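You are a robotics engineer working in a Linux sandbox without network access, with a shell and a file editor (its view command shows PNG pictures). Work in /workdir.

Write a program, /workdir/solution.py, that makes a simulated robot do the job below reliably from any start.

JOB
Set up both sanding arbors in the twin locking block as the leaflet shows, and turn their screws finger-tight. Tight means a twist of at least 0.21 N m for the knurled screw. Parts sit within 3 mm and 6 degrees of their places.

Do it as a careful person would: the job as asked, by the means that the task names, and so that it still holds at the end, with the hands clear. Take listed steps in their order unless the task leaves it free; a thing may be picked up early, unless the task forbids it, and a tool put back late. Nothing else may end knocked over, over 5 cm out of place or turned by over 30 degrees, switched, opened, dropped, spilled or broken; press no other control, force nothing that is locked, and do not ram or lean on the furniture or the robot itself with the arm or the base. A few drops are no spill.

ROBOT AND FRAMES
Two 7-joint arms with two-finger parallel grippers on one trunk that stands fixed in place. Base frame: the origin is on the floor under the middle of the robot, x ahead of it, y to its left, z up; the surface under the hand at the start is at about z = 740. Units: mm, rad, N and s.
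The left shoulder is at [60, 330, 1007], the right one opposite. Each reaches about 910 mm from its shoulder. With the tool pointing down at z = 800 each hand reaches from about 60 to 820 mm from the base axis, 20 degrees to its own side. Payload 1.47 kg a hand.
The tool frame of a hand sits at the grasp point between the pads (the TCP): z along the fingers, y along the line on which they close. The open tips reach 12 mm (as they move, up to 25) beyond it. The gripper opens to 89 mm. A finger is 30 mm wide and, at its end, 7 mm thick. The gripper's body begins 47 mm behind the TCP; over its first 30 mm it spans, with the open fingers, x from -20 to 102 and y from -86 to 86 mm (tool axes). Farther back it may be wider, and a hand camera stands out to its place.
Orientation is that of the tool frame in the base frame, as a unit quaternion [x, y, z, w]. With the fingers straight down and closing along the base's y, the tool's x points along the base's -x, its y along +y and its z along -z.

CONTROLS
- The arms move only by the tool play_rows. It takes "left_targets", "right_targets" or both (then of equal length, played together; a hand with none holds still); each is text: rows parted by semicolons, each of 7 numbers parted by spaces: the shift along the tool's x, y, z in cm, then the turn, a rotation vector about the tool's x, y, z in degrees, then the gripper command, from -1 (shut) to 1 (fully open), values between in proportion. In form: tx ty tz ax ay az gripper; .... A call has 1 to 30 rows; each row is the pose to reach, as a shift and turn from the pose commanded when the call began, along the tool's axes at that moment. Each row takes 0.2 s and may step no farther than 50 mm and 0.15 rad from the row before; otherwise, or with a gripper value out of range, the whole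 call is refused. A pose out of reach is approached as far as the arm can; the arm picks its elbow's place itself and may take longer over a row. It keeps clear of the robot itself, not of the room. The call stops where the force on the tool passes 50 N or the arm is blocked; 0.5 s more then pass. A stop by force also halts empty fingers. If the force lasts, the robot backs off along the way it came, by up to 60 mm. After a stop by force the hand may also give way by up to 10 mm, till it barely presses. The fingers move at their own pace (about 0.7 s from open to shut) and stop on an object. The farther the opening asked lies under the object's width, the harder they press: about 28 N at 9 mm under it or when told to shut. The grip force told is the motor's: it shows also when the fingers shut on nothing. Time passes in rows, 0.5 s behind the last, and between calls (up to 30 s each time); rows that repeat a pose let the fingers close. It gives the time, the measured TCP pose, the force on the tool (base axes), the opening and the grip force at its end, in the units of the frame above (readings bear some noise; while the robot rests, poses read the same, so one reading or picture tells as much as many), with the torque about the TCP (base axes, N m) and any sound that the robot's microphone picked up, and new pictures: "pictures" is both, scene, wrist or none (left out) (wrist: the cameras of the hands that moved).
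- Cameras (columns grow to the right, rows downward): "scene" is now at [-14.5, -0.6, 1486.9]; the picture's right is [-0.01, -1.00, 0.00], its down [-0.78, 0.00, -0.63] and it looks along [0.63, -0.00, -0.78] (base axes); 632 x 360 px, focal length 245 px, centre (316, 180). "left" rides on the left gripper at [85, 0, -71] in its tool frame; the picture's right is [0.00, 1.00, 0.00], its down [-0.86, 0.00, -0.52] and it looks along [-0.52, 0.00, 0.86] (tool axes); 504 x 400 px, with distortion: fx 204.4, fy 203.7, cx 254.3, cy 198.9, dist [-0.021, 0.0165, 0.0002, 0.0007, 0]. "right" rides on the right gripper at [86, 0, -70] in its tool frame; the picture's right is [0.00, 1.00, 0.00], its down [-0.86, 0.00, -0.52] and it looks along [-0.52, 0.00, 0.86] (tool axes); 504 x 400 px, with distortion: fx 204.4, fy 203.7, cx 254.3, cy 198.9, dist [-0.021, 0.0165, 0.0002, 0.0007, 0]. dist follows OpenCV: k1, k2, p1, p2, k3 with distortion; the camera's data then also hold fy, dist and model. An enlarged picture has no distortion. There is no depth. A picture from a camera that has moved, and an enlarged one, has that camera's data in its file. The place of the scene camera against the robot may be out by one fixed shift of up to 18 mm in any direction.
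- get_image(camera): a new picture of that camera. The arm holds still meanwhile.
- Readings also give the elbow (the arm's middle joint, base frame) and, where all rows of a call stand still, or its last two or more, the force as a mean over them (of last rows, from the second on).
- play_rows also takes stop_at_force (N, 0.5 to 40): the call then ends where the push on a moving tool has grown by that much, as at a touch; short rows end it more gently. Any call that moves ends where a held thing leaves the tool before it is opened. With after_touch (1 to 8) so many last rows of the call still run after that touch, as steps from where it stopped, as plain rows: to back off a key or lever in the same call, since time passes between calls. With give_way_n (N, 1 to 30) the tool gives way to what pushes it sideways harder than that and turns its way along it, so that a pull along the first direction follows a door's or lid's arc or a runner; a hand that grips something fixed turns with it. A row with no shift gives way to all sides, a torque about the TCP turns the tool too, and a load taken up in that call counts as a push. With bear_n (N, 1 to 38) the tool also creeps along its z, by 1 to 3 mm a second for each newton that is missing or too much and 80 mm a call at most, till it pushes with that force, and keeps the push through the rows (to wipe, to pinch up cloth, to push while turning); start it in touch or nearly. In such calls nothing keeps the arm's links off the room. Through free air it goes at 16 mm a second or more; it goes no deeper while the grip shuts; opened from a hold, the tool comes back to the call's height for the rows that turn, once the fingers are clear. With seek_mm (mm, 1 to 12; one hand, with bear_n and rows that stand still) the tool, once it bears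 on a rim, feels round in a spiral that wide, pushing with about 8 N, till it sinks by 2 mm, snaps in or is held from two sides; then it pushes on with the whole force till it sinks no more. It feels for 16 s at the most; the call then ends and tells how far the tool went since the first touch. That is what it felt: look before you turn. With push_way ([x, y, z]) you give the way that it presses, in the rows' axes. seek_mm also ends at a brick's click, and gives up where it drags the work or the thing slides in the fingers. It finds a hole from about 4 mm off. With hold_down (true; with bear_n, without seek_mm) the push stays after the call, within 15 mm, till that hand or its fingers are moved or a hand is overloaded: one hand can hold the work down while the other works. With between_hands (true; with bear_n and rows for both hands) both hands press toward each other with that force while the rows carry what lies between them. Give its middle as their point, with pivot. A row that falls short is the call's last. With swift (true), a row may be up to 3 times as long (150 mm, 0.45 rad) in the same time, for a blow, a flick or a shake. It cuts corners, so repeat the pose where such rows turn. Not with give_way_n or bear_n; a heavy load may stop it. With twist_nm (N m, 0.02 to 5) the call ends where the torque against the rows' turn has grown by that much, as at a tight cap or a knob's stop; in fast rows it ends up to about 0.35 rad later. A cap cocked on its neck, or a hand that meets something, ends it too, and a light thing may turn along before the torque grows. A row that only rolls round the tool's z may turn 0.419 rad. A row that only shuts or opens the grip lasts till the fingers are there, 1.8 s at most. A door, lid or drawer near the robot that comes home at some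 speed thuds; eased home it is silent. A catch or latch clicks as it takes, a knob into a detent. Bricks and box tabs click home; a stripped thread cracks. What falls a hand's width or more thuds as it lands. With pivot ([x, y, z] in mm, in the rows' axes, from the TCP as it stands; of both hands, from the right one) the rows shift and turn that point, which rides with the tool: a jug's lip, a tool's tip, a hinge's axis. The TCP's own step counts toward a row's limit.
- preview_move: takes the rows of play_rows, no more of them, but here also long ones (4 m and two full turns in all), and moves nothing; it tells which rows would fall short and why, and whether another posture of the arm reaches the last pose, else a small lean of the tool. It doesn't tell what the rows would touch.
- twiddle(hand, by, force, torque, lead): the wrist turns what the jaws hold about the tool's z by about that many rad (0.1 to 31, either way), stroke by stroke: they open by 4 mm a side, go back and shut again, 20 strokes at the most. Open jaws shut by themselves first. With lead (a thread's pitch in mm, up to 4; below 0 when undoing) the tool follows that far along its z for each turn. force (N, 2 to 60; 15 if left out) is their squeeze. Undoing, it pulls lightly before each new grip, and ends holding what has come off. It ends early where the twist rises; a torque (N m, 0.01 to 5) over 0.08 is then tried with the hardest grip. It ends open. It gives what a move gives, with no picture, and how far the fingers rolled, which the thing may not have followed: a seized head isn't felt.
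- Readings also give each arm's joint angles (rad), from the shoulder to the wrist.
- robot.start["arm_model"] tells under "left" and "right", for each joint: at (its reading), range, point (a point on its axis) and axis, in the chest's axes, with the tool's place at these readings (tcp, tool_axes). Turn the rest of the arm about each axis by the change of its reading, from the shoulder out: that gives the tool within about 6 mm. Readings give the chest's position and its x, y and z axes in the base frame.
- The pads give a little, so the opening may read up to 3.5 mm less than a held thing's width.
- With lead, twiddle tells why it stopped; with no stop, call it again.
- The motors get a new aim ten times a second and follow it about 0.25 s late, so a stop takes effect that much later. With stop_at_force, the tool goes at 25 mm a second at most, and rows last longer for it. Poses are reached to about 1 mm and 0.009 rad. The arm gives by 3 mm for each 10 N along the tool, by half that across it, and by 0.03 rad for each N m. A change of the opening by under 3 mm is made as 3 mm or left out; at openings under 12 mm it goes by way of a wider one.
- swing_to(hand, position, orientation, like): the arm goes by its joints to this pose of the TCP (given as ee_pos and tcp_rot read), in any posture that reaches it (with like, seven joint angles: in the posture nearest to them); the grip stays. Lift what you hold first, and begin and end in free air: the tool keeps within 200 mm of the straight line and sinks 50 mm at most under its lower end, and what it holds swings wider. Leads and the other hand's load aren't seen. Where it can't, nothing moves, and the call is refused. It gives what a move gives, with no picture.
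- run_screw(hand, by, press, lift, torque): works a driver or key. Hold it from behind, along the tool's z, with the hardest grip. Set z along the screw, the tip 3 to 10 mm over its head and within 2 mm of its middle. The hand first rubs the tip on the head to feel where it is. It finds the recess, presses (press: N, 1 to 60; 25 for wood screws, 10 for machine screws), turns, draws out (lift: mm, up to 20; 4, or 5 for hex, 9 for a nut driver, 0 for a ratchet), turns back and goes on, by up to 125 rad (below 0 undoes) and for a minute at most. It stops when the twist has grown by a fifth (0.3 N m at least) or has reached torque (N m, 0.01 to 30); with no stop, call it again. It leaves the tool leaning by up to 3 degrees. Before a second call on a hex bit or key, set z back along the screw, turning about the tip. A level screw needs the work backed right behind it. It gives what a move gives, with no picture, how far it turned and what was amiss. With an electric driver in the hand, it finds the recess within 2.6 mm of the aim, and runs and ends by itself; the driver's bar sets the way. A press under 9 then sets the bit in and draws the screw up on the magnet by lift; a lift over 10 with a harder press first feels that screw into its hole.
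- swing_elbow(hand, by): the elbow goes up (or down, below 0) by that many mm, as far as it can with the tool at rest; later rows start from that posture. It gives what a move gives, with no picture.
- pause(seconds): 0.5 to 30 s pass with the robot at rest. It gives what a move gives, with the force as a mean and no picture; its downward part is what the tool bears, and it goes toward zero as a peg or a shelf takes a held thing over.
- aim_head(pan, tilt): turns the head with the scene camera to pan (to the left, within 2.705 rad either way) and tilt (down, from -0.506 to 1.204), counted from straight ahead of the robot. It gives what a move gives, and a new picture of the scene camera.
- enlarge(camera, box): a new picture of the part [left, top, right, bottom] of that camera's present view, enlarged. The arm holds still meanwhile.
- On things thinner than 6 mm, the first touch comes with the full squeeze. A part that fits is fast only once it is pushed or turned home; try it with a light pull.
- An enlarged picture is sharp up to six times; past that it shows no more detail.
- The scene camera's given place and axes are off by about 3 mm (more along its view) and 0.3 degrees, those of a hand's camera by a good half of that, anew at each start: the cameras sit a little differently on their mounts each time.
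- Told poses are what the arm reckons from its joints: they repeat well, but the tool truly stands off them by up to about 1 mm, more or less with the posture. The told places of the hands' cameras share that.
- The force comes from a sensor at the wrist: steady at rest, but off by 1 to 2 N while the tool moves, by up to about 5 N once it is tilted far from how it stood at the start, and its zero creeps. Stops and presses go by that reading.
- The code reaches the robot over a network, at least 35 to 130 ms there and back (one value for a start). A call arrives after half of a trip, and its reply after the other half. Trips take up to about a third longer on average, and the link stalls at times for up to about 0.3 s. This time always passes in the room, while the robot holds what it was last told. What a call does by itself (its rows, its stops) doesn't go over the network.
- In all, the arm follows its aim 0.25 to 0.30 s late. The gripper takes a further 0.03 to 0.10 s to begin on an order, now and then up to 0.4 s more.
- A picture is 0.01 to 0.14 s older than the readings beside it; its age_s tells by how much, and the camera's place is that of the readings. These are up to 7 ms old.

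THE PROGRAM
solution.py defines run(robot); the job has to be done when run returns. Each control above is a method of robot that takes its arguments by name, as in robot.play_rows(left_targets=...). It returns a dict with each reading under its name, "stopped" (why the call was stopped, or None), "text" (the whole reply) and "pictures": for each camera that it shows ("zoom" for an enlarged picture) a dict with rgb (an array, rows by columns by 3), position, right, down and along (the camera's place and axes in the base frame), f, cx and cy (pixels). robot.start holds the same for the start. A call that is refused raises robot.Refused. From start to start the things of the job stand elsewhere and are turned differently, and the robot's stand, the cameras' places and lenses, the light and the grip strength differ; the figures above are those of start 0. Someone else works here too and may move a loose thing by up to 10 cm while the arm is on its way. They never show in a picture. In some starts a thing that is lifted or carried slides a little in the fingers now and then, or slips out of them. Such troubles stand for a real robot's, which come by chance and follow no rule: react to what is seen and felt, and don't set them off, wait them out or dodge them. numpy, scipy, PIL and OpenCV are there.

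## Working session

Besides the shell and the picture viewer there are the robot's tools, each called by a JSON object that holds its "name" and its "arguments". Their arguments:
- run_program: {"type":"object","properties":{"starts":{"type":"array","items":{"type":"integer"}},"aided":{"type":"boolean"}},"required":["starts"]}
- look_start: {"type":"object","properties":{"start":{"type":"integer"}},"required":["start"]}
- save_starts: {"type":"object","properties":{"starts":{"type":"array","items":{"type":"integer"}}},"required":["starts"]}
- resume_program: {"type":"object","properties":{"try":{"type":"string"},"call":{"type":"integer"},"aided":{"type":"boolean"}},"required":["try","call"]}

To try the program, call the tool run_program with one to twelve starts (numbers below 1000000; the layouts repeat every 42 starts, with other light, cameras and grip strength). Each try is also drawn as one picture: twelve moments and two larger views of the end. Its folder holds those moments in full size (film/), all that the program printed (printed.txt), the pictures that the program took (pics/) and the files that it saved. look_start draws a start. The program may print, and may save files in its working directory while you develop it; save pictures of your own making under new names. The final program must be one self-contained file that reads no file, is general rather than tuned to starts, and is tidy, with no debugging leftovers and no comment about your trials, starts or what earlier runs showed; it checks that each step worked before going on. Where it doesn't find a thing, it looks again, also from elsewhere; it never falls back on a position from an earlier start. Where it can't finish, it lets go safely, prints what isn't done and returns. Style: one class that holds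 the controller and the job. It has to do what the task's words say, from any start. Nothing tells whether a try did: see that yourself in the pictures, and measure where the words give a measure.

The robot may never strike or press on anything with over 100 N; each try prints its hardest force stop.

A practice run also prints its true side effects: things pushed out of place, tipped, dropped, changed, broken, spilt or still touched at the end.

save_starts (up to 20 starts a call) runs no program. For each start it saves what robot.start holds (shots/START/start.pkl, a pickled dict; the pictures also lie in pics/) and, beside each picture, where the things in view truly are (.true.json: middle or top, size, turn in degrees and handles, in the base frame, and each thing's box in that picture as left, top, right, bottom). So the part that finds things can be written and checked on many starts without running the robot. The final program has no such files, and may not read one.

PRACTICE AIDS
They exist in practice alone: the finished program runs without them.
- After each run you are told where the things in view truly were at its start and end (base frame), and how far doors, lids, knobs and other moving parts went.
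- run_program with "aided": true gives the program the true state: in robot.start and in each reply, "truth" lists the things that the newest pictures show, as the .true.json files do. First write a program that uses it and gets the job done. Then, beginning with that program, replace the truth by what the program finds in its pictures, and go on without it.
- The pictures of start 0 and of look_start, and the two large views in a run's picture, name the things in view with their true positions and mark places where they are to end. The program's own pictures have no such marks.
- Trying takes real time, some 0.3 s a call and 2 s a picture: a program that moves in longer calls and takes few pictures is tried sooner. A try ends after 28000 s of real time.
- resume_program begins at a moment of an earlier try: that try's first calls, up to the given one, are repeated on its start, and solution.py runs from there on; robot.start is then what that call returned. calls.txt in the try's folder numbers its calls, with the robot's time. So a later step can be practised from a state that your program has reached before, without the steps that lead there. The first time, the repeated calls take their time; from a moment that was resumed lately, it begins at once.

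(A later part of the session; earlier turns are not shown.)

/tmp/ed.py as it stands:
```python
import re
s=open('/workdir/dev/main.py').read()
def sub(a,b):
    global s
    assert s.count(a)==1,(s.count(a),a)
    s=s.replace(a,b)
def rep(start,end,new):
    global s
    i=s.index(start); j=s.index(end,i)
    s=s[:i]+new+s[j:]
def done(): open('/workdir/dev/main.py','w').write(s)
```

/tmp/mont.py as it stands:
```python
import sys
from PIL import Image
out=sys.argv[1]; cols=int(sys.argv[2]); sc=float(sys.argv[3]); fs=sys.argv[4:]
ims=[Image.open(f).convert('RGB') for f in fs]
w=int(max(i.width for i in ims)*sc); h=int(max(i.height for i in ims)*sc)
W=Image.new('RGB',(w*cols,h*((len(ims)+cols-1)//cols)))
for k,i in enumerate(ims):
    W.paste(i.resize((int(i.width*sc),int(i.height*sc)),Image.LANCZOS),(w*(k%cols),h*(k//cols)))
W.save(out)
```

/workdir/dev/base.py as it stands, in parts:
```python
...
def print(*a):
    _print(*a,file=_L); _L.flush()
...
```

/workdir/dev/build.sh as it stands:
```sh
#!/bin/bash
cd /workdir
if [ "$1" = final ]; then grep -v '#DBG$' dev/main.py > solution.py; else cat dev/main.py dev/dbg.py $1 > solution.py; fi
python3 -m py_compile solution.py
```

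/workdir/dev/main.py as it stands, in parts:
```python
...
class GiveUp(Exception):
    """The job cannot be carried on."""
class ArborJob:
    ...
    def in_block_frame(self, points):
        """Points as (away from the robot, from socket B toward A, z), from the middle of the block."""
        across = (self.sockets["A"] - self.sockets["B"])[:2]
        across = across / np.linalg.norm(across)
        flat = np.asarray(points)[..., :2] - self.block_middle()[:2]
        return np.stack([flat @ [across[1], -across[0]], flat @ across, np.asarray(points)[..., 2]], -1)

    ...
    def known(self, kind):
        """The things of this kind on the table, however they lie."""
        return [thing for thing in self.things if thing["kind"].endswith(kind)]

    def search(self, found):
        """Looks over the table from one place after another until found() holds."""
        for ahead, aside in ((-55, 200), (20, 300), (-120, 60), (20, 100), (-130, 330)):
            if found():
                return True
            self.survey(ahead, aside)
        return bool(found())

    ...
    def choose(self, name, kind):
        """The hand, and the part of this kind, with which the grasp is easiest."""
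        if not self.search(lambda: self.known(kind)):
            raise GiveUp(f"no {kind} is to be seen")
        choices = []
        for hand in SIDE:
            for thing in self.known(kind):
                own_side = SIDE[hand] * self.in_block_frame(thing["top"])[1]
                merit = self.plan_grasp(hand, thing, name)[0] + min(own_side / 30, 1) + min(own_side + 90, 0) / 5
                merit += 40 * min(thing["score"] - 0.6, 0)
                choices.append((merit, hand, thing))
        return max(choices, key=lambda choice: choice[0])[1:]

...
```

```bash
cd /workdir && sed -n 590,612p runs/034_start105/log.txt | cut -c1-230; echo ...; sed -n 625,720p runs/034_start105/log.txt | cut -c1-210 | grep -v "^\[[0-9]*\]   \. [lr] .*  $" | head -60; cat dev/pk.sh
```

```text
[636]   . l [508.3, 26.7, 867.5] yaw -17 F [-0.6, 0.4, -0.1] Tz 0.01 w 48.0 0.0 j [0.3, 0.2, 0.3, 2.1, -0.2, 0.6, -2.7]   
[639]   . l [508.7, 26.3, 817.3] yaw -17 F [-0.5, 0.3, 0.3] Tz 0.01 w 48.0 0.1 j [0.4, 0.3, 0.2, 2.1, -0.3, 0.5, -2.6] {'stop_at_force': 7}  
[639]   . pic 73 left
[639] locate [508.   27.2 750. ] -> (array([507.16,  27.81, 750.  ]), array([-0.,  0.,  1.]), 0.6071233060210943) [0.91, 0.14]
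[640]   . l [508.7, 28.1, 814.7] yaw -16 F [-0.5, 0.2, -0.1] Tz 0.02 w 48.0 0.1 j [0.4, 0.4, 0.2, 2.1, -0.3, 0.5, -2.6]   
[643]   . l [508.1, 27.6, 768.3] yaw -16 F [-0.6, 0.3, -0.2] Tz 0.01 w 48.0 0.1 j [0.4, 0.5, 0.2, 2.1, -0.4, 0.4, -2.5] {'stop_at_force': 7}  
[644]   . l [508.1, 27.6, 768.5] yaw -16 F [-0.6, 0.5, 0.1] Tz 0.01 w 33.5 28.0 j [0.4, 0.5, 0.2, 2.1, -0.4, 0.4, -2.5]   
[644] grasp 34 33.5 28.0
[645]   . l [508.1, 27.6, 768.5] yaw -16 F [-0.6, 0.2, 0.1] Tz 0.02 w 33.5 27.7 j [0.4, 0.5, 0.2, 2.1, -0.4, 0.4, -2.5]   
[645]   . pic 74 left
[645] locate [506.37  28.42 750.66] -> (array([505.95,  28.1 , 750.8 ]), array([-0.,  0.,  1.]), 0.9940968584269285) [0.92, 0.83, 0.8]
[645] held washer expected [ 5.69  0.   16.9 ] seen [ 5.97 -0.43 16.69] tilt -0.06 0.99
[649]   . l [508.0, 27.1, 995.2] yaw -16 F [-0.4, 0.3, -0.6] Tz 0.01 w 32.9 28.4 j [0.3, 0.1, 0.3, 1.9, -0.1, 0.9, -2.8]   
[651]   . l [597.2, -83.9, 994.7] yaw -18 F [-0.4, 0.5, -0.5] Tz 0.0 w 32.9 27.7 j [0.5, 0.6, 0.3, 1.2, -0.3, 1.2, -2.6]   
[652]   . l [597.5, -84.6, 981.2] yaw -18 F [-0.5, 0.3, -0.5] Tz 0.02 w 32.9 27.9 j [0.5, 0.6, 0.3, 1.2, -0.3, 1.1, -2.6]   
[653]   . l [597.4, -84.5, 980.8] yaw -18 F [-0.5, 0.4, -0.5] Tz 0.01 w 32.9 27.6 j [0.5, 0.6, 0.3, 1.2, -0.3, 1.1, -2.6]   
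[653]   . pic 75 left
[653] locate [594.78 -83.91 963.11] -> (array([593.01, -82.92, 963.43]), array([-0.02,  0.  ,  1.  ]), 0.48738772484163445) [0.65, 0.62, 0.62]
[653] held washer expected [ 5.97 -0.43 16.69] seen [ 7.85 -0.03 15.97] tilt -0.92 0.49
[653] moved in hand [ 1.88  0.4  -0.72] -0.87
[654]   . l [600.8, -84.3, 963.5] yaw -18 F [-0.4, 0.4, -0.6] Tz 0.01 w 32.9 28.4 j [0.5, 0.6, 0.3, 1.2, -0.3, 1.1, -2.6]   
[656]   . l [600.3, -84.3, 957.8] yaw -17 F [-0.5, 0.6, 0.1] Tz 0.0 w 31.6 27.5 j [0.5, 0.6, 0.3, 1.3, -0.3, 1.1, -2.6] {'stop_at_force': 7} stopped in row 6 (left hand): the force on the tool changed by as much as was asked; the 
[656]   . newkey stopped in row 6 (left hand) the force on the tool changed by as much as was asked; the commanded pose now li
...
[706]   . l [509.3, 26.9, 771.8] yaw -17 F [0.1, 0.0, 0.1] Tz 0.01 w 31.6 27.9 j [0.3, 0.5, 0.3, 2.1, -0.4, 0.4, -2.5] {'stop_at_force': 9} stopped in row 30 (left hand): the force on the tool changed by as muc
[706]   . newkey stopped in row 30 (left hand) the force on the tool changed by as much as was asked; the commanded pose now li
[708]   . l [509.2, 26.8, 771.6] yaw -17 F [-0.4, 0.5, 0.2] Tz 0.02 w 31.6 27.7 j [0.3, 0.5, 0.2, 2.1, -0.4, 0.4, -2.5] {'stop_at_force': 9} stopped in row 2 (left hand): the force on the tool changed by as muc
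[708]   . newkey stopped in row 2 (left hand) the force on the tool changed by as much as was asked; the commanded pose now li
[715]   . pic 77 left
[719]   . pic 78 right
[719] stock [('washer', [508.0, 26.0], 0.98)]
[719] stock [('washer', [508.0, 26.0], 0.98), ('screw', [624.0, -235.0], 0.78), ('screw', [635.0, -295.0], 0.74)]
[719] === STEP B washer
[728]   . pic 79 left
[728] stock [('washer', [508.0, 27.0], 0.98)]
[728] plan washer left (2.9642857142857144, -16.59948559798444, -12.0, 48)
[735]   . pic 80 left
[735] locate [507.62  26.91 750.  ] -> (array([507.06,  26.82, 750.  ]), array([-0.,  0.,  1.]), 0.6067009698599577) [0.91]
[741] grasp 34 32.9 28.2
[742]   . pic 81 left
[742] locate [505.87  27.34 750.82] -> (array([508.03,  26.8 , 750.58]), array([-0.01,  0.  ,  1.  ]), 0.6296511739492416) [0.84, 0.81, 0.73]
[742] held washer expected [ 6.48  0.   17.85] seen [ 4.36  0.1  18.55] tilt -0.4 0.63
[744]   . l [508.0, 26.9, 964.8] yaw -17 F [-0.3, 0.8, -0.2] Tz 0.0 w 0.0 22.7 j [0.2, 0.1, 0.5, 2.0, -0.2, 0.9, -2.7]  stopped in row 11 (left hand): the held thing left the tool; the commanded pose is now the
[744]   . newkey stopped in row 11 (left hand) the held thing left the tool; the commanded pose is now the measured one
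[756]   . pic 82 left
[756] locate [598.08 -83.18 935.5 ] -> (array([602.19, -87.  , 935.5 ]), array([-0.,  0.,  1.]), 0.5240585450083017) [0.88, 0.15]
[756] washer [ 4.11 -3.82 -0.  ] 0.0
[756] SETBACK Astray('the washer is not on the spindle')
[764]   . pic 84 left
[767]   . pic 85 right
[767] stock [('washer', [502.0, 37.0], 0.98)]
[767] stock [('washer', [502.0, 37.0], 0.97), ('screw', [636.0, -294.0], 0.76), ('screw', [625.0, -235.0], 0.73)]
[767] === STEP B washer
[777]   . pic 86 right
[777] stock [('washer', [502.0, 37.0], 0.99)]
[777] plan washer right (8.453546732951716, 7.143728585483544, 0.0, 48)
[784]   . pic 87 right
[784] locate [502.02  36.51 750.  ] -> (array([501.53,  36.34, 750.  ]), array([-0., -0.,  1.]), 0.7063071743274728) [0.92, 0.16]
[790] grasp 34 34.1 27.9
[791]   . pic 88 right
[791] locate [500.68  35.65 751.23] -> (array([500.37,  35.05, 750.97]), array([-0.01, -0.  ,  1.  ]), 0.9791666666666666) [0.95, 0.92, 0.88]
[791] held washer expected [ 0.67  0.   15.2 ] seen [ 1.05 -0.56 15.47] tilt -0.32 0.98
[798]   . pic 89 right
[798] locate [596.47 -85.02 965.29] -> (array([596.57, -85.01, 965.15]), array([-0.01, -0.  ,  1.  ]), 0.9601315596761802) [0.82, 0.79, 0.72]
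[798] held washer expected [ 1.05 -0.56 15.47] seen [ 0.95 -0.55 15.61] tilt -0.31 0.96
[798] moved in hand [-0.1   0.    0.14] 0.02
[801] left 0.5
[806]   . pic 90 right
[806] locate [598.59 -84.3  935.5 ] -> (array([598.68, -84.56, 935.5 ]), array([-0., -0.,  1.]), 0.5255261100828648) [0.89, 0.22]
[806] washer [ 0.09 -0.26  0.  ] 1.0
[806] === STEP A screw
#!/bin/bash
# pk.sh run scale cols n1 n2 ...: montage of the n-th zoom pictures
r=$1; sc=$2; c=$3; shift 3
ls /workdir/runs/$r/pics/*zoom.png | sort -V > /tmp/l.txt
python3 /tmp/mont.py /tmp/m.png $c $sc $(for n in "$@"; do sed -n "${n}p" /tmp/l.txt; done)
```

```bash
cd /workdir && grep -h -B1 "grasp 34 " runs/02[3489]_*/log.txt runs/03[0124]_*/log.txt | grep "  \. [lr] " | awk '{print $6, $10,$11,$12, $16}' | tr -d '[],' | awk '{printf "%s Fz %s w %s; ", $1,$4,$5} NR%6==0{print ""}'
```

```text
765.6 Fz 0.0 w 33.9; 769.2 Fz 0.0 w 33.6; 766.5 Fz 0.5 w 33.3; 770.6 Fz 1.8 w 32.8; 766.0 Fz -0.1 w 32.9; 768.5 Fz 0.2 w 34.0; 
766.2 Fz 0.4 w 33.7; 766.3 Fz -0.6 w 33.7; 766.7 Fz 0.1 w 33.6; 769.8 Fz 0.3 w 34.0; 766.3 Fz 0.5 w 33.7; 768.9 Fz 0.6 w 33.7; 
766.2 Fz 0.3 w 33.7; 769.0 Fz 0.3 w 32.9; 766.3 Fz -0.8 w 33.5; 770.1 Fz 2.6 w 32.5; 766.0 Fz -0.1 w 33.5; 768.7 Fz -0.5 w 32.8; 
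765.4 Fz 0.5 w 34.0; 768.0 Fz 0.2 w 33.6; 765.7 Fz 0.3 w 33.9; 768.5 Fz 0.2 w 33.1; 766.0 Fz -0.2 w 32.8; 766.4 Fz -0.2 w 33.6; 
768.6 Fz -0.3 w 33.6; 766.0 Fz 0.1 w 34.0; 768.6 Fz 0.2 w 32.8; 765.9 Fz -0.9 w 34.0; 765.6 Fz 0.8 w 33.7; 766.0 Fz 0.6 w 33.3; 
768.1 Fz 0.7 w 33.5; 766.6 Fz 0.4 w 33.6; 765.9 Fz 0.3 w 34.1; 766.3 Fz 0.7 w 33.3; 769.4 Fz 2.3 w 32.6; 766.2 Fz 2.1 w 34.0; 
766.1 Fz -0.1 w 32.9; 766.3 Fz -0.1 w 33.6; 768.7 Fz -0.1 w 33.9; 766.3 Fz -0.8 w 34.0; 768.7 Fz -0.8 w 33.2; 765.7 Fz 0.7 w 33.9; 
769.9 Fz 0.4 w 33.9; 766.3 Fz 0.4 w 33.9; 770.1 Fz 1.2 w 33.9; 765.8 Fz -0.2 w 33.5; 767.8 Fz -0.3 w 0.0; 766.2 Fz 0.1 w 33.5; 
765.7 Fz 0.8 w 33.9; 769.1 Fz 0.9 w 33.6; 766.0 Fz -0.2 w 0.0; 765.7 Fz 0.0 w 32.8; 770.2 Fz -0.7 w 32.8; 768.3 Fz -0.4 w 33.2; 
769.9 Fz 2.4 w 32.8; 769.3 Fz -0.8 w 33.5; 1101.1 Fz -0.6 w 33.5; 766.2 Fz -0.5 w 32.8; 769.4 Fz 1.7 w 32.8; 766.5 Fz 0.1 w 33.6; 
769.2 Fz 0.4 w 33.6; 765.8 Fz -0.4 w 33.4; 766.1 Fz 0.3 w 33.4; 765.8 Fz 0.6 w 33.6; 768.6 Fz 0.6 w 33.6; 766.1 Fz 0.5 w 32.8; 
769.8 Fz 2.8 w 33.2; 766.3 Fz -0.3 w 34.0; 768.9 Fz -1.4 w 33.7; 766.1 Fz -0.1 w 33.2; 769.6 Fz 0.2 w 32.8; 766.4 Fz -0.1 w 33.9; 
766.6 Fz 0.2 w 33.6; 765.8 Fz 0.5 w 33.9; 768.5 Fz 0.7 w 33.9; 768.6 Fz 0.4 w 33.3; 765.7 Fz 0.5 w 33.1; 766.1 Fz 0.8 w 33.4; 
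766.4 Fz 0.3 w 33.8; 766.1 Fz 0.4 w 33.4; 765.9 Fz 0.5 w 33.9; 768.7 Fz 0.3 w 33.6; 765.9 Fz 0.0 w 33.2; 768.7 Fz -0.1 w 34.0; 
766.3 Fz 0.7 w 33.6; 769.3 Fz 4.0 w 32.8; 766.1 Fz 0.0 w 34.1; 766.6 Fz 0.2 w 33.2; 765.6 Fz 0.4 w 33.7; 770.4 Fz 0.3 w 33.7; 
766.0 Fz 0.6 w 34.1; 769.9 Fz 0.7 w 33.2; 768.1 Fz -0.9 w 33.9; 766.1 Fz -1.1 w 32.8; 766.0 Fz 0.0 w 33.6; 766.4 Fz 0.3 w 33.6; 
766.1 Fz -0.1 w 33.9; 770.0 Fz 3.3 w 31.7; 768.6 Fz 0.3 w 34.1; 766.1 Fz 0.4 w 32.8; 765.7 Fz 0.1 w 33.5; 766.1 Fz 0.0 w 33.5; 
768.6 Fz 0.5 w 33.9; 765.8 Fz 0.1 w 32.7; 765.6 Fz 0.2 w 34.0; 769.9 Fz 0.3 w 34.0; 766.0 Fz -0.3 w 33.2; 768.4 Fz 0.2 w 33.2; 
765.9 Fz 0.3 w 33.7; 768.4 Fz 0.2 w 33.7; 766.0 Fz 0.8 w 34.1; 768.3 Fz 0.6 w 33.5; 766.3 Fz -0.6 w 33.2; 769.1 Fz -0.1 w 34.0; 
765.9 Fz 0.2 w 33.5; 769.7 Fz 3.5 w 31.6; 766.2 Fz 0.6 w 33.3; 766.2 Fz 0.3 w 33.3; 766.3 Fz 0.3 w 32.8; 765.7 Fz 0.4 w 33.4; 
769.7 Fz 0.2 w 33.4; 765.6 Fz -0.5 w 32.6; 769.6 Fz 1.9 w 32.6; 766.0 Fz 0.0 w 34.0; 768.5 Fz 0.4 w 33.7; 769.0 Fz 0.9 w 33.7; 
766.1 Fz -0.5 w 33.6; 768.9 Fz -0.2 w 32.9; 766.5 Fz 0.0 w 34.0; 766.0 Fz -0.4 w 33.5; 765.4 Fz 0.0 w 33.2; 766.3 Fz 0.1 w 34.0; 
1099.6 Fz 1.1 w 34.0; 768.5 Fz 0.1 w 33.6; 770.6 Fz 4.0 w 31.6; 768.6 Fz 0.4 w 33.6; 765.9 Fz -0.3 w 33.3; 766.2 Fz 0.1 w 32.8; 
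769.4 Fz 0.9 w 32.8; 766.4 Fz -0.4 w 33.9; 766.3 Fz -0.1 w 32.8; 765.6 Fz -0.4 w 33.9; 765.7 Fz -0.3 w 33.9; 768.3 Fz -0.4 w 33.9; 
766.1 Fz -0.1 w 34.0; 766.5 Fz -0.2 w 34.0; 765.8 Fz 0.2 w 33.9; 768.1 Fz -0.6 w 33.6; 766.6 Fz 3.6 w 33.6; 769.9 Fz 2.9 w 32.4; 
765.3 Fz 0.4 w 34.0; 769.9 Fz 2.3 w 32.3; 766.2 Fz 0.0 w 34.1; 768.5 Fz 0.1 w 33.5; 769.6 Fz 2.5 w 32.9; 766.2 Fz 0.0 w 34.1; 
766.6 Fz -0.1 w 33.2; 768.7 Fz 0.2 w 32.9; 765.8 Fz 0.2 w 33.9; 765.6 Fz 0.0 w 33.6; 765.8 Fz -0.3 w 34.0; 768.2 Fz -0.2 w 33.5; 
766.4 Fz 0.3 w 33.2; 768.2 Fz 0.2 w 34.1; 766.4 Fz 0.5 w 33.6; 770.0 Fz 2.6 w 32.9; 765.4 Fz 0.3 w 33.9; 766.3 Fz 0.3 w 33.1; 
766.2 Fz 0.4 w 33.5; 765.7 Fz -0.7 w 33.5; 768.7 Fz 0.4 w 33.3; 769.8 Fz 2.6 w 32.6; 765.6 Fz 0.4 w 32.8; 768.9 Fz 0.2 w 33.5; 
```

```bash
cd /workdir && cat > /tmp/wl.py <<'EOF'
import re,glob,collections
rows=[]
for f in sorted(glob.glob('runs/0[23][0-9]_*/log.txt')):
    n=int(f[5:8])
    if n<23 or n in (26,27,33): continue
    L=open(f).read().split('\n'); cur=None; step=None
    for i,l in enumerate(L):
        m=re.search(r'=== STEP (\w) (.*)',l)
        if m: step=m.groups(); cur=None
        m=re.search(r'plan (.*) (left|right) \(([-\d.e]+), ([-\d.e]+), ([-\d.]+), (\d+)',l)
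        if m and 'carry' not in l:
            cur=dict(run=f[5:-8],kind=m[1],hand=m[2],lean=float(m[5]),step=step[0],out='ok',w=None,dz=None,left=None,moved=None); rows.append(cur)
        if cur is None: continue
        if ' grasp ' in l and cur['w'] is None:
            cur['w']=float(l.split()[3]); 
            try:
                z=lambda s: float(re.search(r'\[[-\d.]+, [-\d.]+, ([-\d.]+)\]',s)[1])
                P=[x for x in L[i-5:i] if re.search(r'  \. [lr] ',x)]
                cur['dz']=round(z(P[-1])-z(P[-2]),1)
            except Exception as e: pass
        if 'left the tool' in l: cur['out']='slip'
        if 'SETBACK' in l and cur['out']=='ok': cur['out']=l.split('SETBACK ')[1][:50]
        m=re.search(r'\] left ([-\d.]+)$',l)
        if m and cur['left'] is None: cur['left']=float(m[1])
T=collections.defaultdict(collections.Counter)
for r in rows:
    if r['w'] is None: continue
    T[(r['kind'],r['lean'],r['hand'],r['step'])][r['out']]+=1
    T[(r['kind'],r['lean'],r['hand'],r['step'])]['lifted']+= (r['dz'] or 0)>0.7
for k in sorted(T): print(k,dict(T[k]))
for r in rows:
    if r['kind']=='washer' and r['out']!='ok' and r['w']: print(r)
EOF
python3 /tmp/wl.py
```

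```text
('bearing', -24.0, 'left', 'A') {'ok': 3, 'lifted': 0}
('bearing', 0.0, 'left', 'A') {'ok': 76, 'lifted': 2, 'slip': 3}
('black ring', -24.0, 'right', 'A') {'ok': 2, 'lifted': 1}
('black ring', -12.0, 'right', 'A') {'ok': 18, 'lifted': 1}
('black ring', 0.0, 'left', 'A') {'ok': 1, 'lifted': 0}
('black ring', 0.0, 'right', 'A') {'ok': 59, 'lifted': 3, 'slip': 4, "Missing('the fingers did not close on it')": 2}
('blue drum', 0.0, 'right', 'B') {'ok': 80, 'lifted': 5, 'slip': 1}
('green drum', 0.0, 'right', 'B') {'ok': 79, 'lifted': 4, 'slip': 3, "Missing('the fingers did not close on it')": 1}
('lying screw', 24.0, 'right', 'B') {'ok': 1, 'lifted': 0}
('red drum', 0.0, 'right', 'A') {'ok': 77, 'lifted': 7, 'slip': 1, "Missing('the fingers did not close on it')": 1}
('red drum', 12.0, 'right', 'A') {'ok': 3, 'lifted': 0}
('screw', 0.0, 'right', 'A') {'ok': 74, 'lifted': 1, 'slip': 4}
('screw', 0.0, 'right', 'B') {'ok': 77, 'lifted': 3, 'slip': 1}
('screw', 12.0, 'right', 'A') {'ok': 3, 'lifted': 0}
('silver ring', -24.0, 'left', 'B') {'ok': 5, 'lifted': 0}
('silver ring', -12.0, 'left', 'B') {'ok': 1, 'lifted': 1}
('silver ring', -12.0, 'right', 'B') {'ok': 4, 'lifted': 0}
('silver ring', 0.0, 'left', 'A') {'ok': 75, 'lifted': 6, 'slip': 7}
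('silver ring', 0.0, 'right', 'A') {'ok': 1, 'lifted': 0}
('silver ring', 0.0, 'right', 'B') {'ok': 149, 'lifted': 3, "Missing('the fingers did not close on it')": 3, 'slip': 3}
('silver ring', 12.0, 'right', 'A') {'ok': 3, 'lifted': 0}
('silver ring', 24.0, 'left', 'B') {'ok': 1, 'lifted': 0}
('upturned screw', -12.0, 'right', 'A') {'ok': 1, 'lifted': 0}
('washer', -24.0, 'left', 'B') {'ok': 1, 'lifted': 0}
('washer', -12.0, 'left', 'A') {'ok': 2, 'lifted': 0}
('washer', -12.0, 'left', 'B') {'ok': 39, 'lifted': 11, "Missing('the fingers did not close on it')": 1, 'slip': 5, "Setback('the washer does not go onto the spindle')": 1}
('washer', -12.0, 'right', 'A') {'ok': 3, 'lifted': 0}
('washer', 0.0, 'left', 'A') {'ok': 64, 'lifted': 3, 'slip': 4, "Missing('the fingers did not close on it')": 1}
('washer', 0.0, 'right', 'A') {'ok': 10, 'lifted': 1}
('washer', 0.0, 'right', 'B') {'ok': 23, 'lifted': 2, 'slip': 1}
('washer', 12.0, 'left', 'B') {'ok': 7, 'lifted': 5, 'slip': 2}
('washer', 24.0, 'left', 'B') {'ok': 8, 'lifted': 0, "Astray('the washer is not on the spindle')": 1}
{'run': '024_start44', 'kind': 'washer', 'hand': 'left', 'lean': 0.0, 'step': 'A', 'out': 'slip', 'w': 32.8, 'dz': -0.2, 'left': None, 'moved': None}
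{'run': '028_start56', 'kind': 'washer', 'hand': 'left', 'lean': 12.0, 'step': 'B', 'out': 'slip', 'w': 32.8, 'dz': 1.2, 'left': 2.27, 'moved': None}
{'run': '029_start21', 'kind': 'washer', 'hand': 'left', 'lean': -12.0, 'step': 'B', 'out': 'slip', 'w': 33.9, 'dz': 0.2, 'left': None, 'moved': None}
{'run': '031_start70', 'kind': 'washer', 'hand': 'right', 'lean': 0.0, 'step': 'B', 'out': 'slip', 'w': 33.3, 'dz': 0.2, 'left': None, 'moved': None}
{'run': '031_start71', 'kind': 'washer', 'hand': 'left', 'lean': 24.0, 'step': 'B', 'out': "Astray('the washer is not on the spindle')", 'w': 33.4, 'dz': 0.1, 'left': 0.59, 'moved': None}
{'run': '032_start85', 'kind': 'washer', 'hand': 'left', 'lean': -12.0, 'step': 'B', 'out': 'slip', 'w': 33.7, 'dz': -0.2, 'left': None, 'moved': None}
{'run': '032_start89', 'kind': 'washer', 'hand': 'left', 'lean': 0.0, 'step': 'A', 'out': 'slip', 'w': 33.2, 'dz': 0.3, 'left': None, 'moved': None}
{'run': '032_start89', 'kind': 'washer', 'hand': 'left', 'lean': -12.0, 'step': 'B', 'out': 'slip', 'w': 33.6, 'dz': 0.2, 'left': None, 'moved': None}
{'run': '032_start89', 'kind': 'washer', 'hand': 'left', 'lean': -12.0, 'step': 'B', 'out': 'slip', 'w': 31.6, 'dz': 2.8, 'left': None, 'moved': None}
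{'run': '032_start91', 'kind': 'washer', 'hand': 'left', 'lean': 0.0, 'step': 'A', 'out': 'slip', 'w': 33.3, 'dz': 0.2, 'left': None, 'moved': None}
{'run': '032_start94', 'kind': 'washer', 'hand': 'left', 'lean': 0.0, 'step': 'A', 'out': 'slip', 'w': 33.9, 'dz': 0.0, 'left': None, 'moved': None}
{'run': '034_start100', 'kind': 'washer', 'hand': 'left', 'lean': 12.0, 'step': 'B', 'out': 'slip', 'w': 31.5, 'dz': 1.6, 'left': None, 'moved': None}
{'run': '034_start105', 'kind': 'washer', 'hand': 'left', 'lean': -12.0, 'step': 'B', 'out': "Setback('the washer does not go onto the spindle')", 'w': 33.5, 'dz': 0.2, 'left': 4.16, 'moved': None}
{'run': '034_start105', 'kind': 'washer', 'hand': 'left', 'lean': -12.0, 'step': 'B', 'out': 'slip', 'w': 32.9, 'dz': 1.5, 'left': None, 'moved': None}
```

```bash
cd /workdir && dev/pk.sh 034_start105 1 3 73 74 75 76 80 81
```

```text
(no output)
```

View /tmp/m.png

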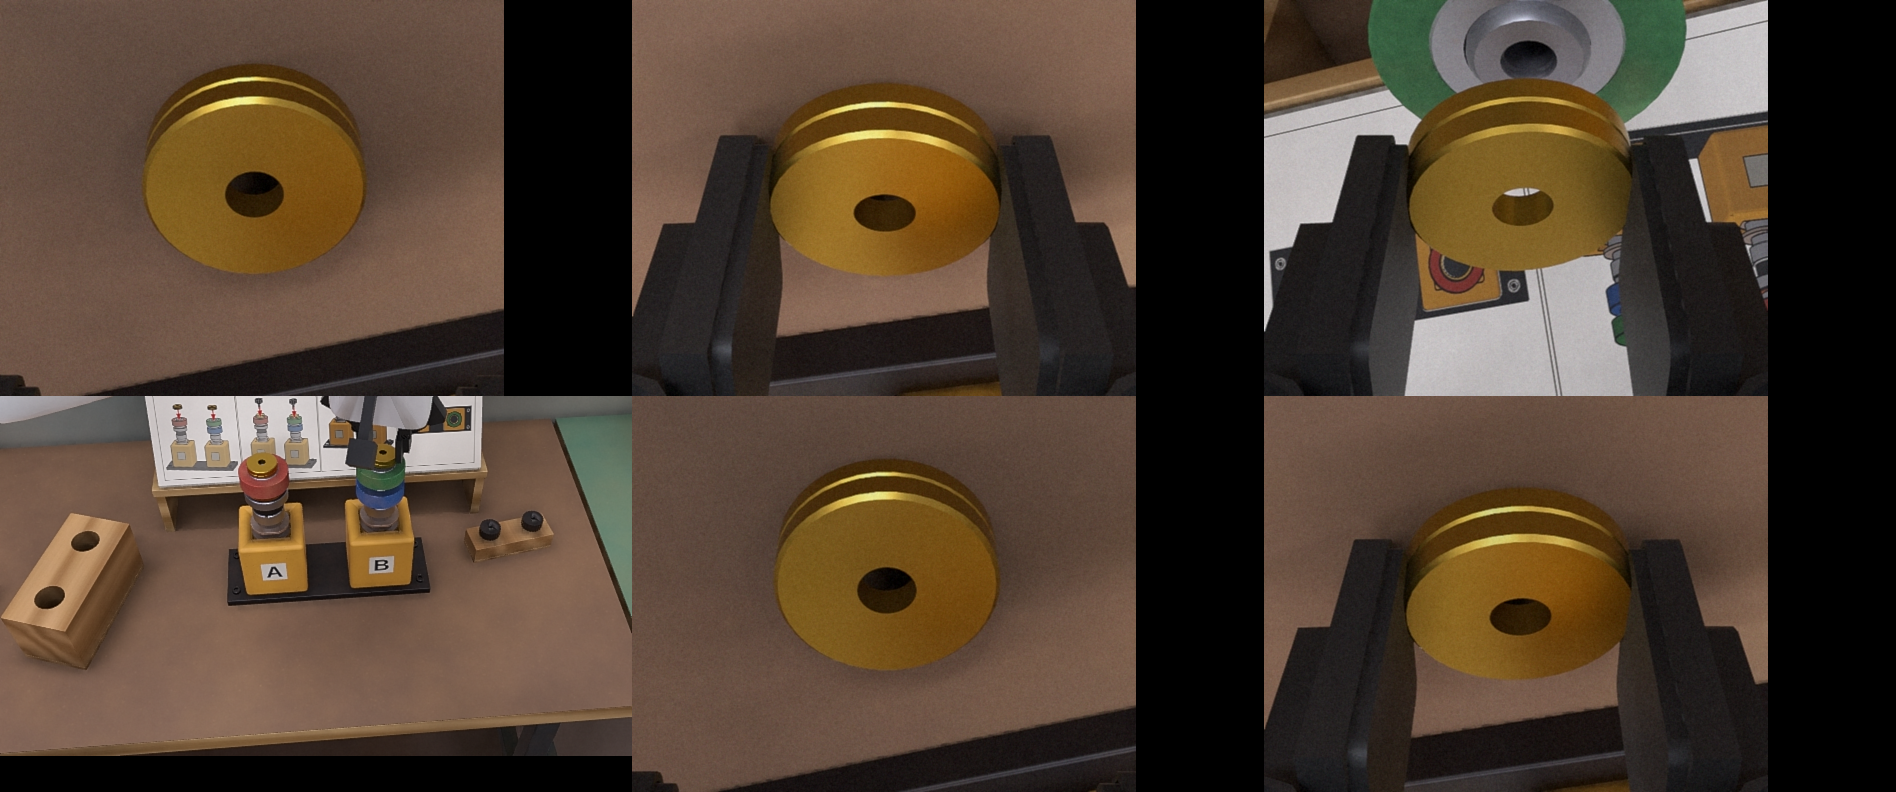

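```bash
cd /workdir && cat > /tmp/e2.py <<'EOF'
exec(open('/tmp/ed.py').read())
sub('''        """The hand, and the part of this kind, with which the grasp is easiest."""
        if not self.search(lambda: self.known(kind)):
            raise GiveUp(f"no {kind} is to be seen")
        choices = []
''','''        """The hand, and the part of this kind, with which the grasp is easiest.
        Of like parts, the one farthest to the arbor's side is preferred, which spares the other arbor a long reach."""
        if not self.search(lambda: self.known(kind)):
            raise GiveUp(f"no {kind} is to be seen")
        side = np.sign(self.in_block_frame(self.sockets[name])[1])
        outermost = max(self.known(kind), key=lambda t: (t["score"] > 0.6, side * self.in_block_frame(t["top"])[1]))
        choices = []
''')
sub('''                merit += 40 * min(thing["score"] - 0.6, 0)
''','''                merit += 40 * min(thing["score"] - 0.6, 0) + 20 * (thing is outermost)
''')
done()
EOF
python3 /tmp/e2.py
grep -h "plan washer\|plan silver" runs/03[0124]_*/log.txt runs/029_*/log.txt | sed 's/[(),]//g' | awk '{k=$3; if(k=="silver"){print "silver",$5,$6,$8}else print "washer",$4,$5,$7}' | awk '$3<3' | sort -k3 -n | head -30
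```

```text
washer left -20.384016322597354 12.0
silver left -13.236828163327768 24.0
washer left -11.317701634588506 24.0
washer left -10.051618830992975 24.0
washer left -6.57112092595282 12.0
washer left -5.9477291398495975 12.0
washer left -5.411175618661981 24.0
washer left -5.124521777311127 24.0
washer left -5.063785618598766 12.0
washer left -3.758089101951697 -12.0
silver left -0.03571428571428571 -24.0
silver left -0.03571428571428571 -24.0
washer left 0.6017053950653579 12.0
washer left 1.75 -12.0
washer left 1.75 -12.0
washer left 2.8214285714285716 -12.0
washer left 2.8214285714285716 -12.0
washer left 2.8214285714285716 -12.0
washer left 2.8214285714285716 -12.0
washer left 2.8214285714285716 -12.0
washer left 2.9285714285714284 -12.0
silver right 2.9642857142857144 -12.0
silver right 2.9642857142857144 -12.0
silver right 2.9642857142857144 12.0
silver right 2.9642857142857144 12.0
silver right 2.9642857142857144 12.0
washer left 2.9642857142857144 -12.0
washer left 2.9642857142857144 -12.0
washer left 2.9642857142857144 -12.0
washer left 2.9642857142857144 -12.0
```

```bash
cd /workdir && ls runs/00[1-4]*/pics | head -40; dev/build.sh
```

```text
runs/002_start4/pics:
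000_left.json
000_left.png
000_right.json
000_right.png
000_scene.json
000_scene.png
001_zoom.json
001_zoom.png
002_zoom.json
002_zoom.png
003_zoom.json
003_zoom.png
004_zoom.json
004_zoom.png
005_zoom.json
005_zoom.png
006_zoom.json
006_zoom.png
007_zoom.json
007_zoom.png

runs/003_start4/pics:
000_left.json
000_left.png
000_right.json
000_right.png
000_scene.json
000_scene.png

runs/004_start0/pics:
000_left.json
000_left.png
000_right.json
000_right.png
000_scene.json
000_scene.png
003_scene.json
003_scene.png
004_zoom.json
```

```bash
cd /workdir && python3 /tmp/mont.py /tmp/m.png 3 1 runs/002_start4/pics/00[1-6]_zoom.png
```

```text
(no output)
```

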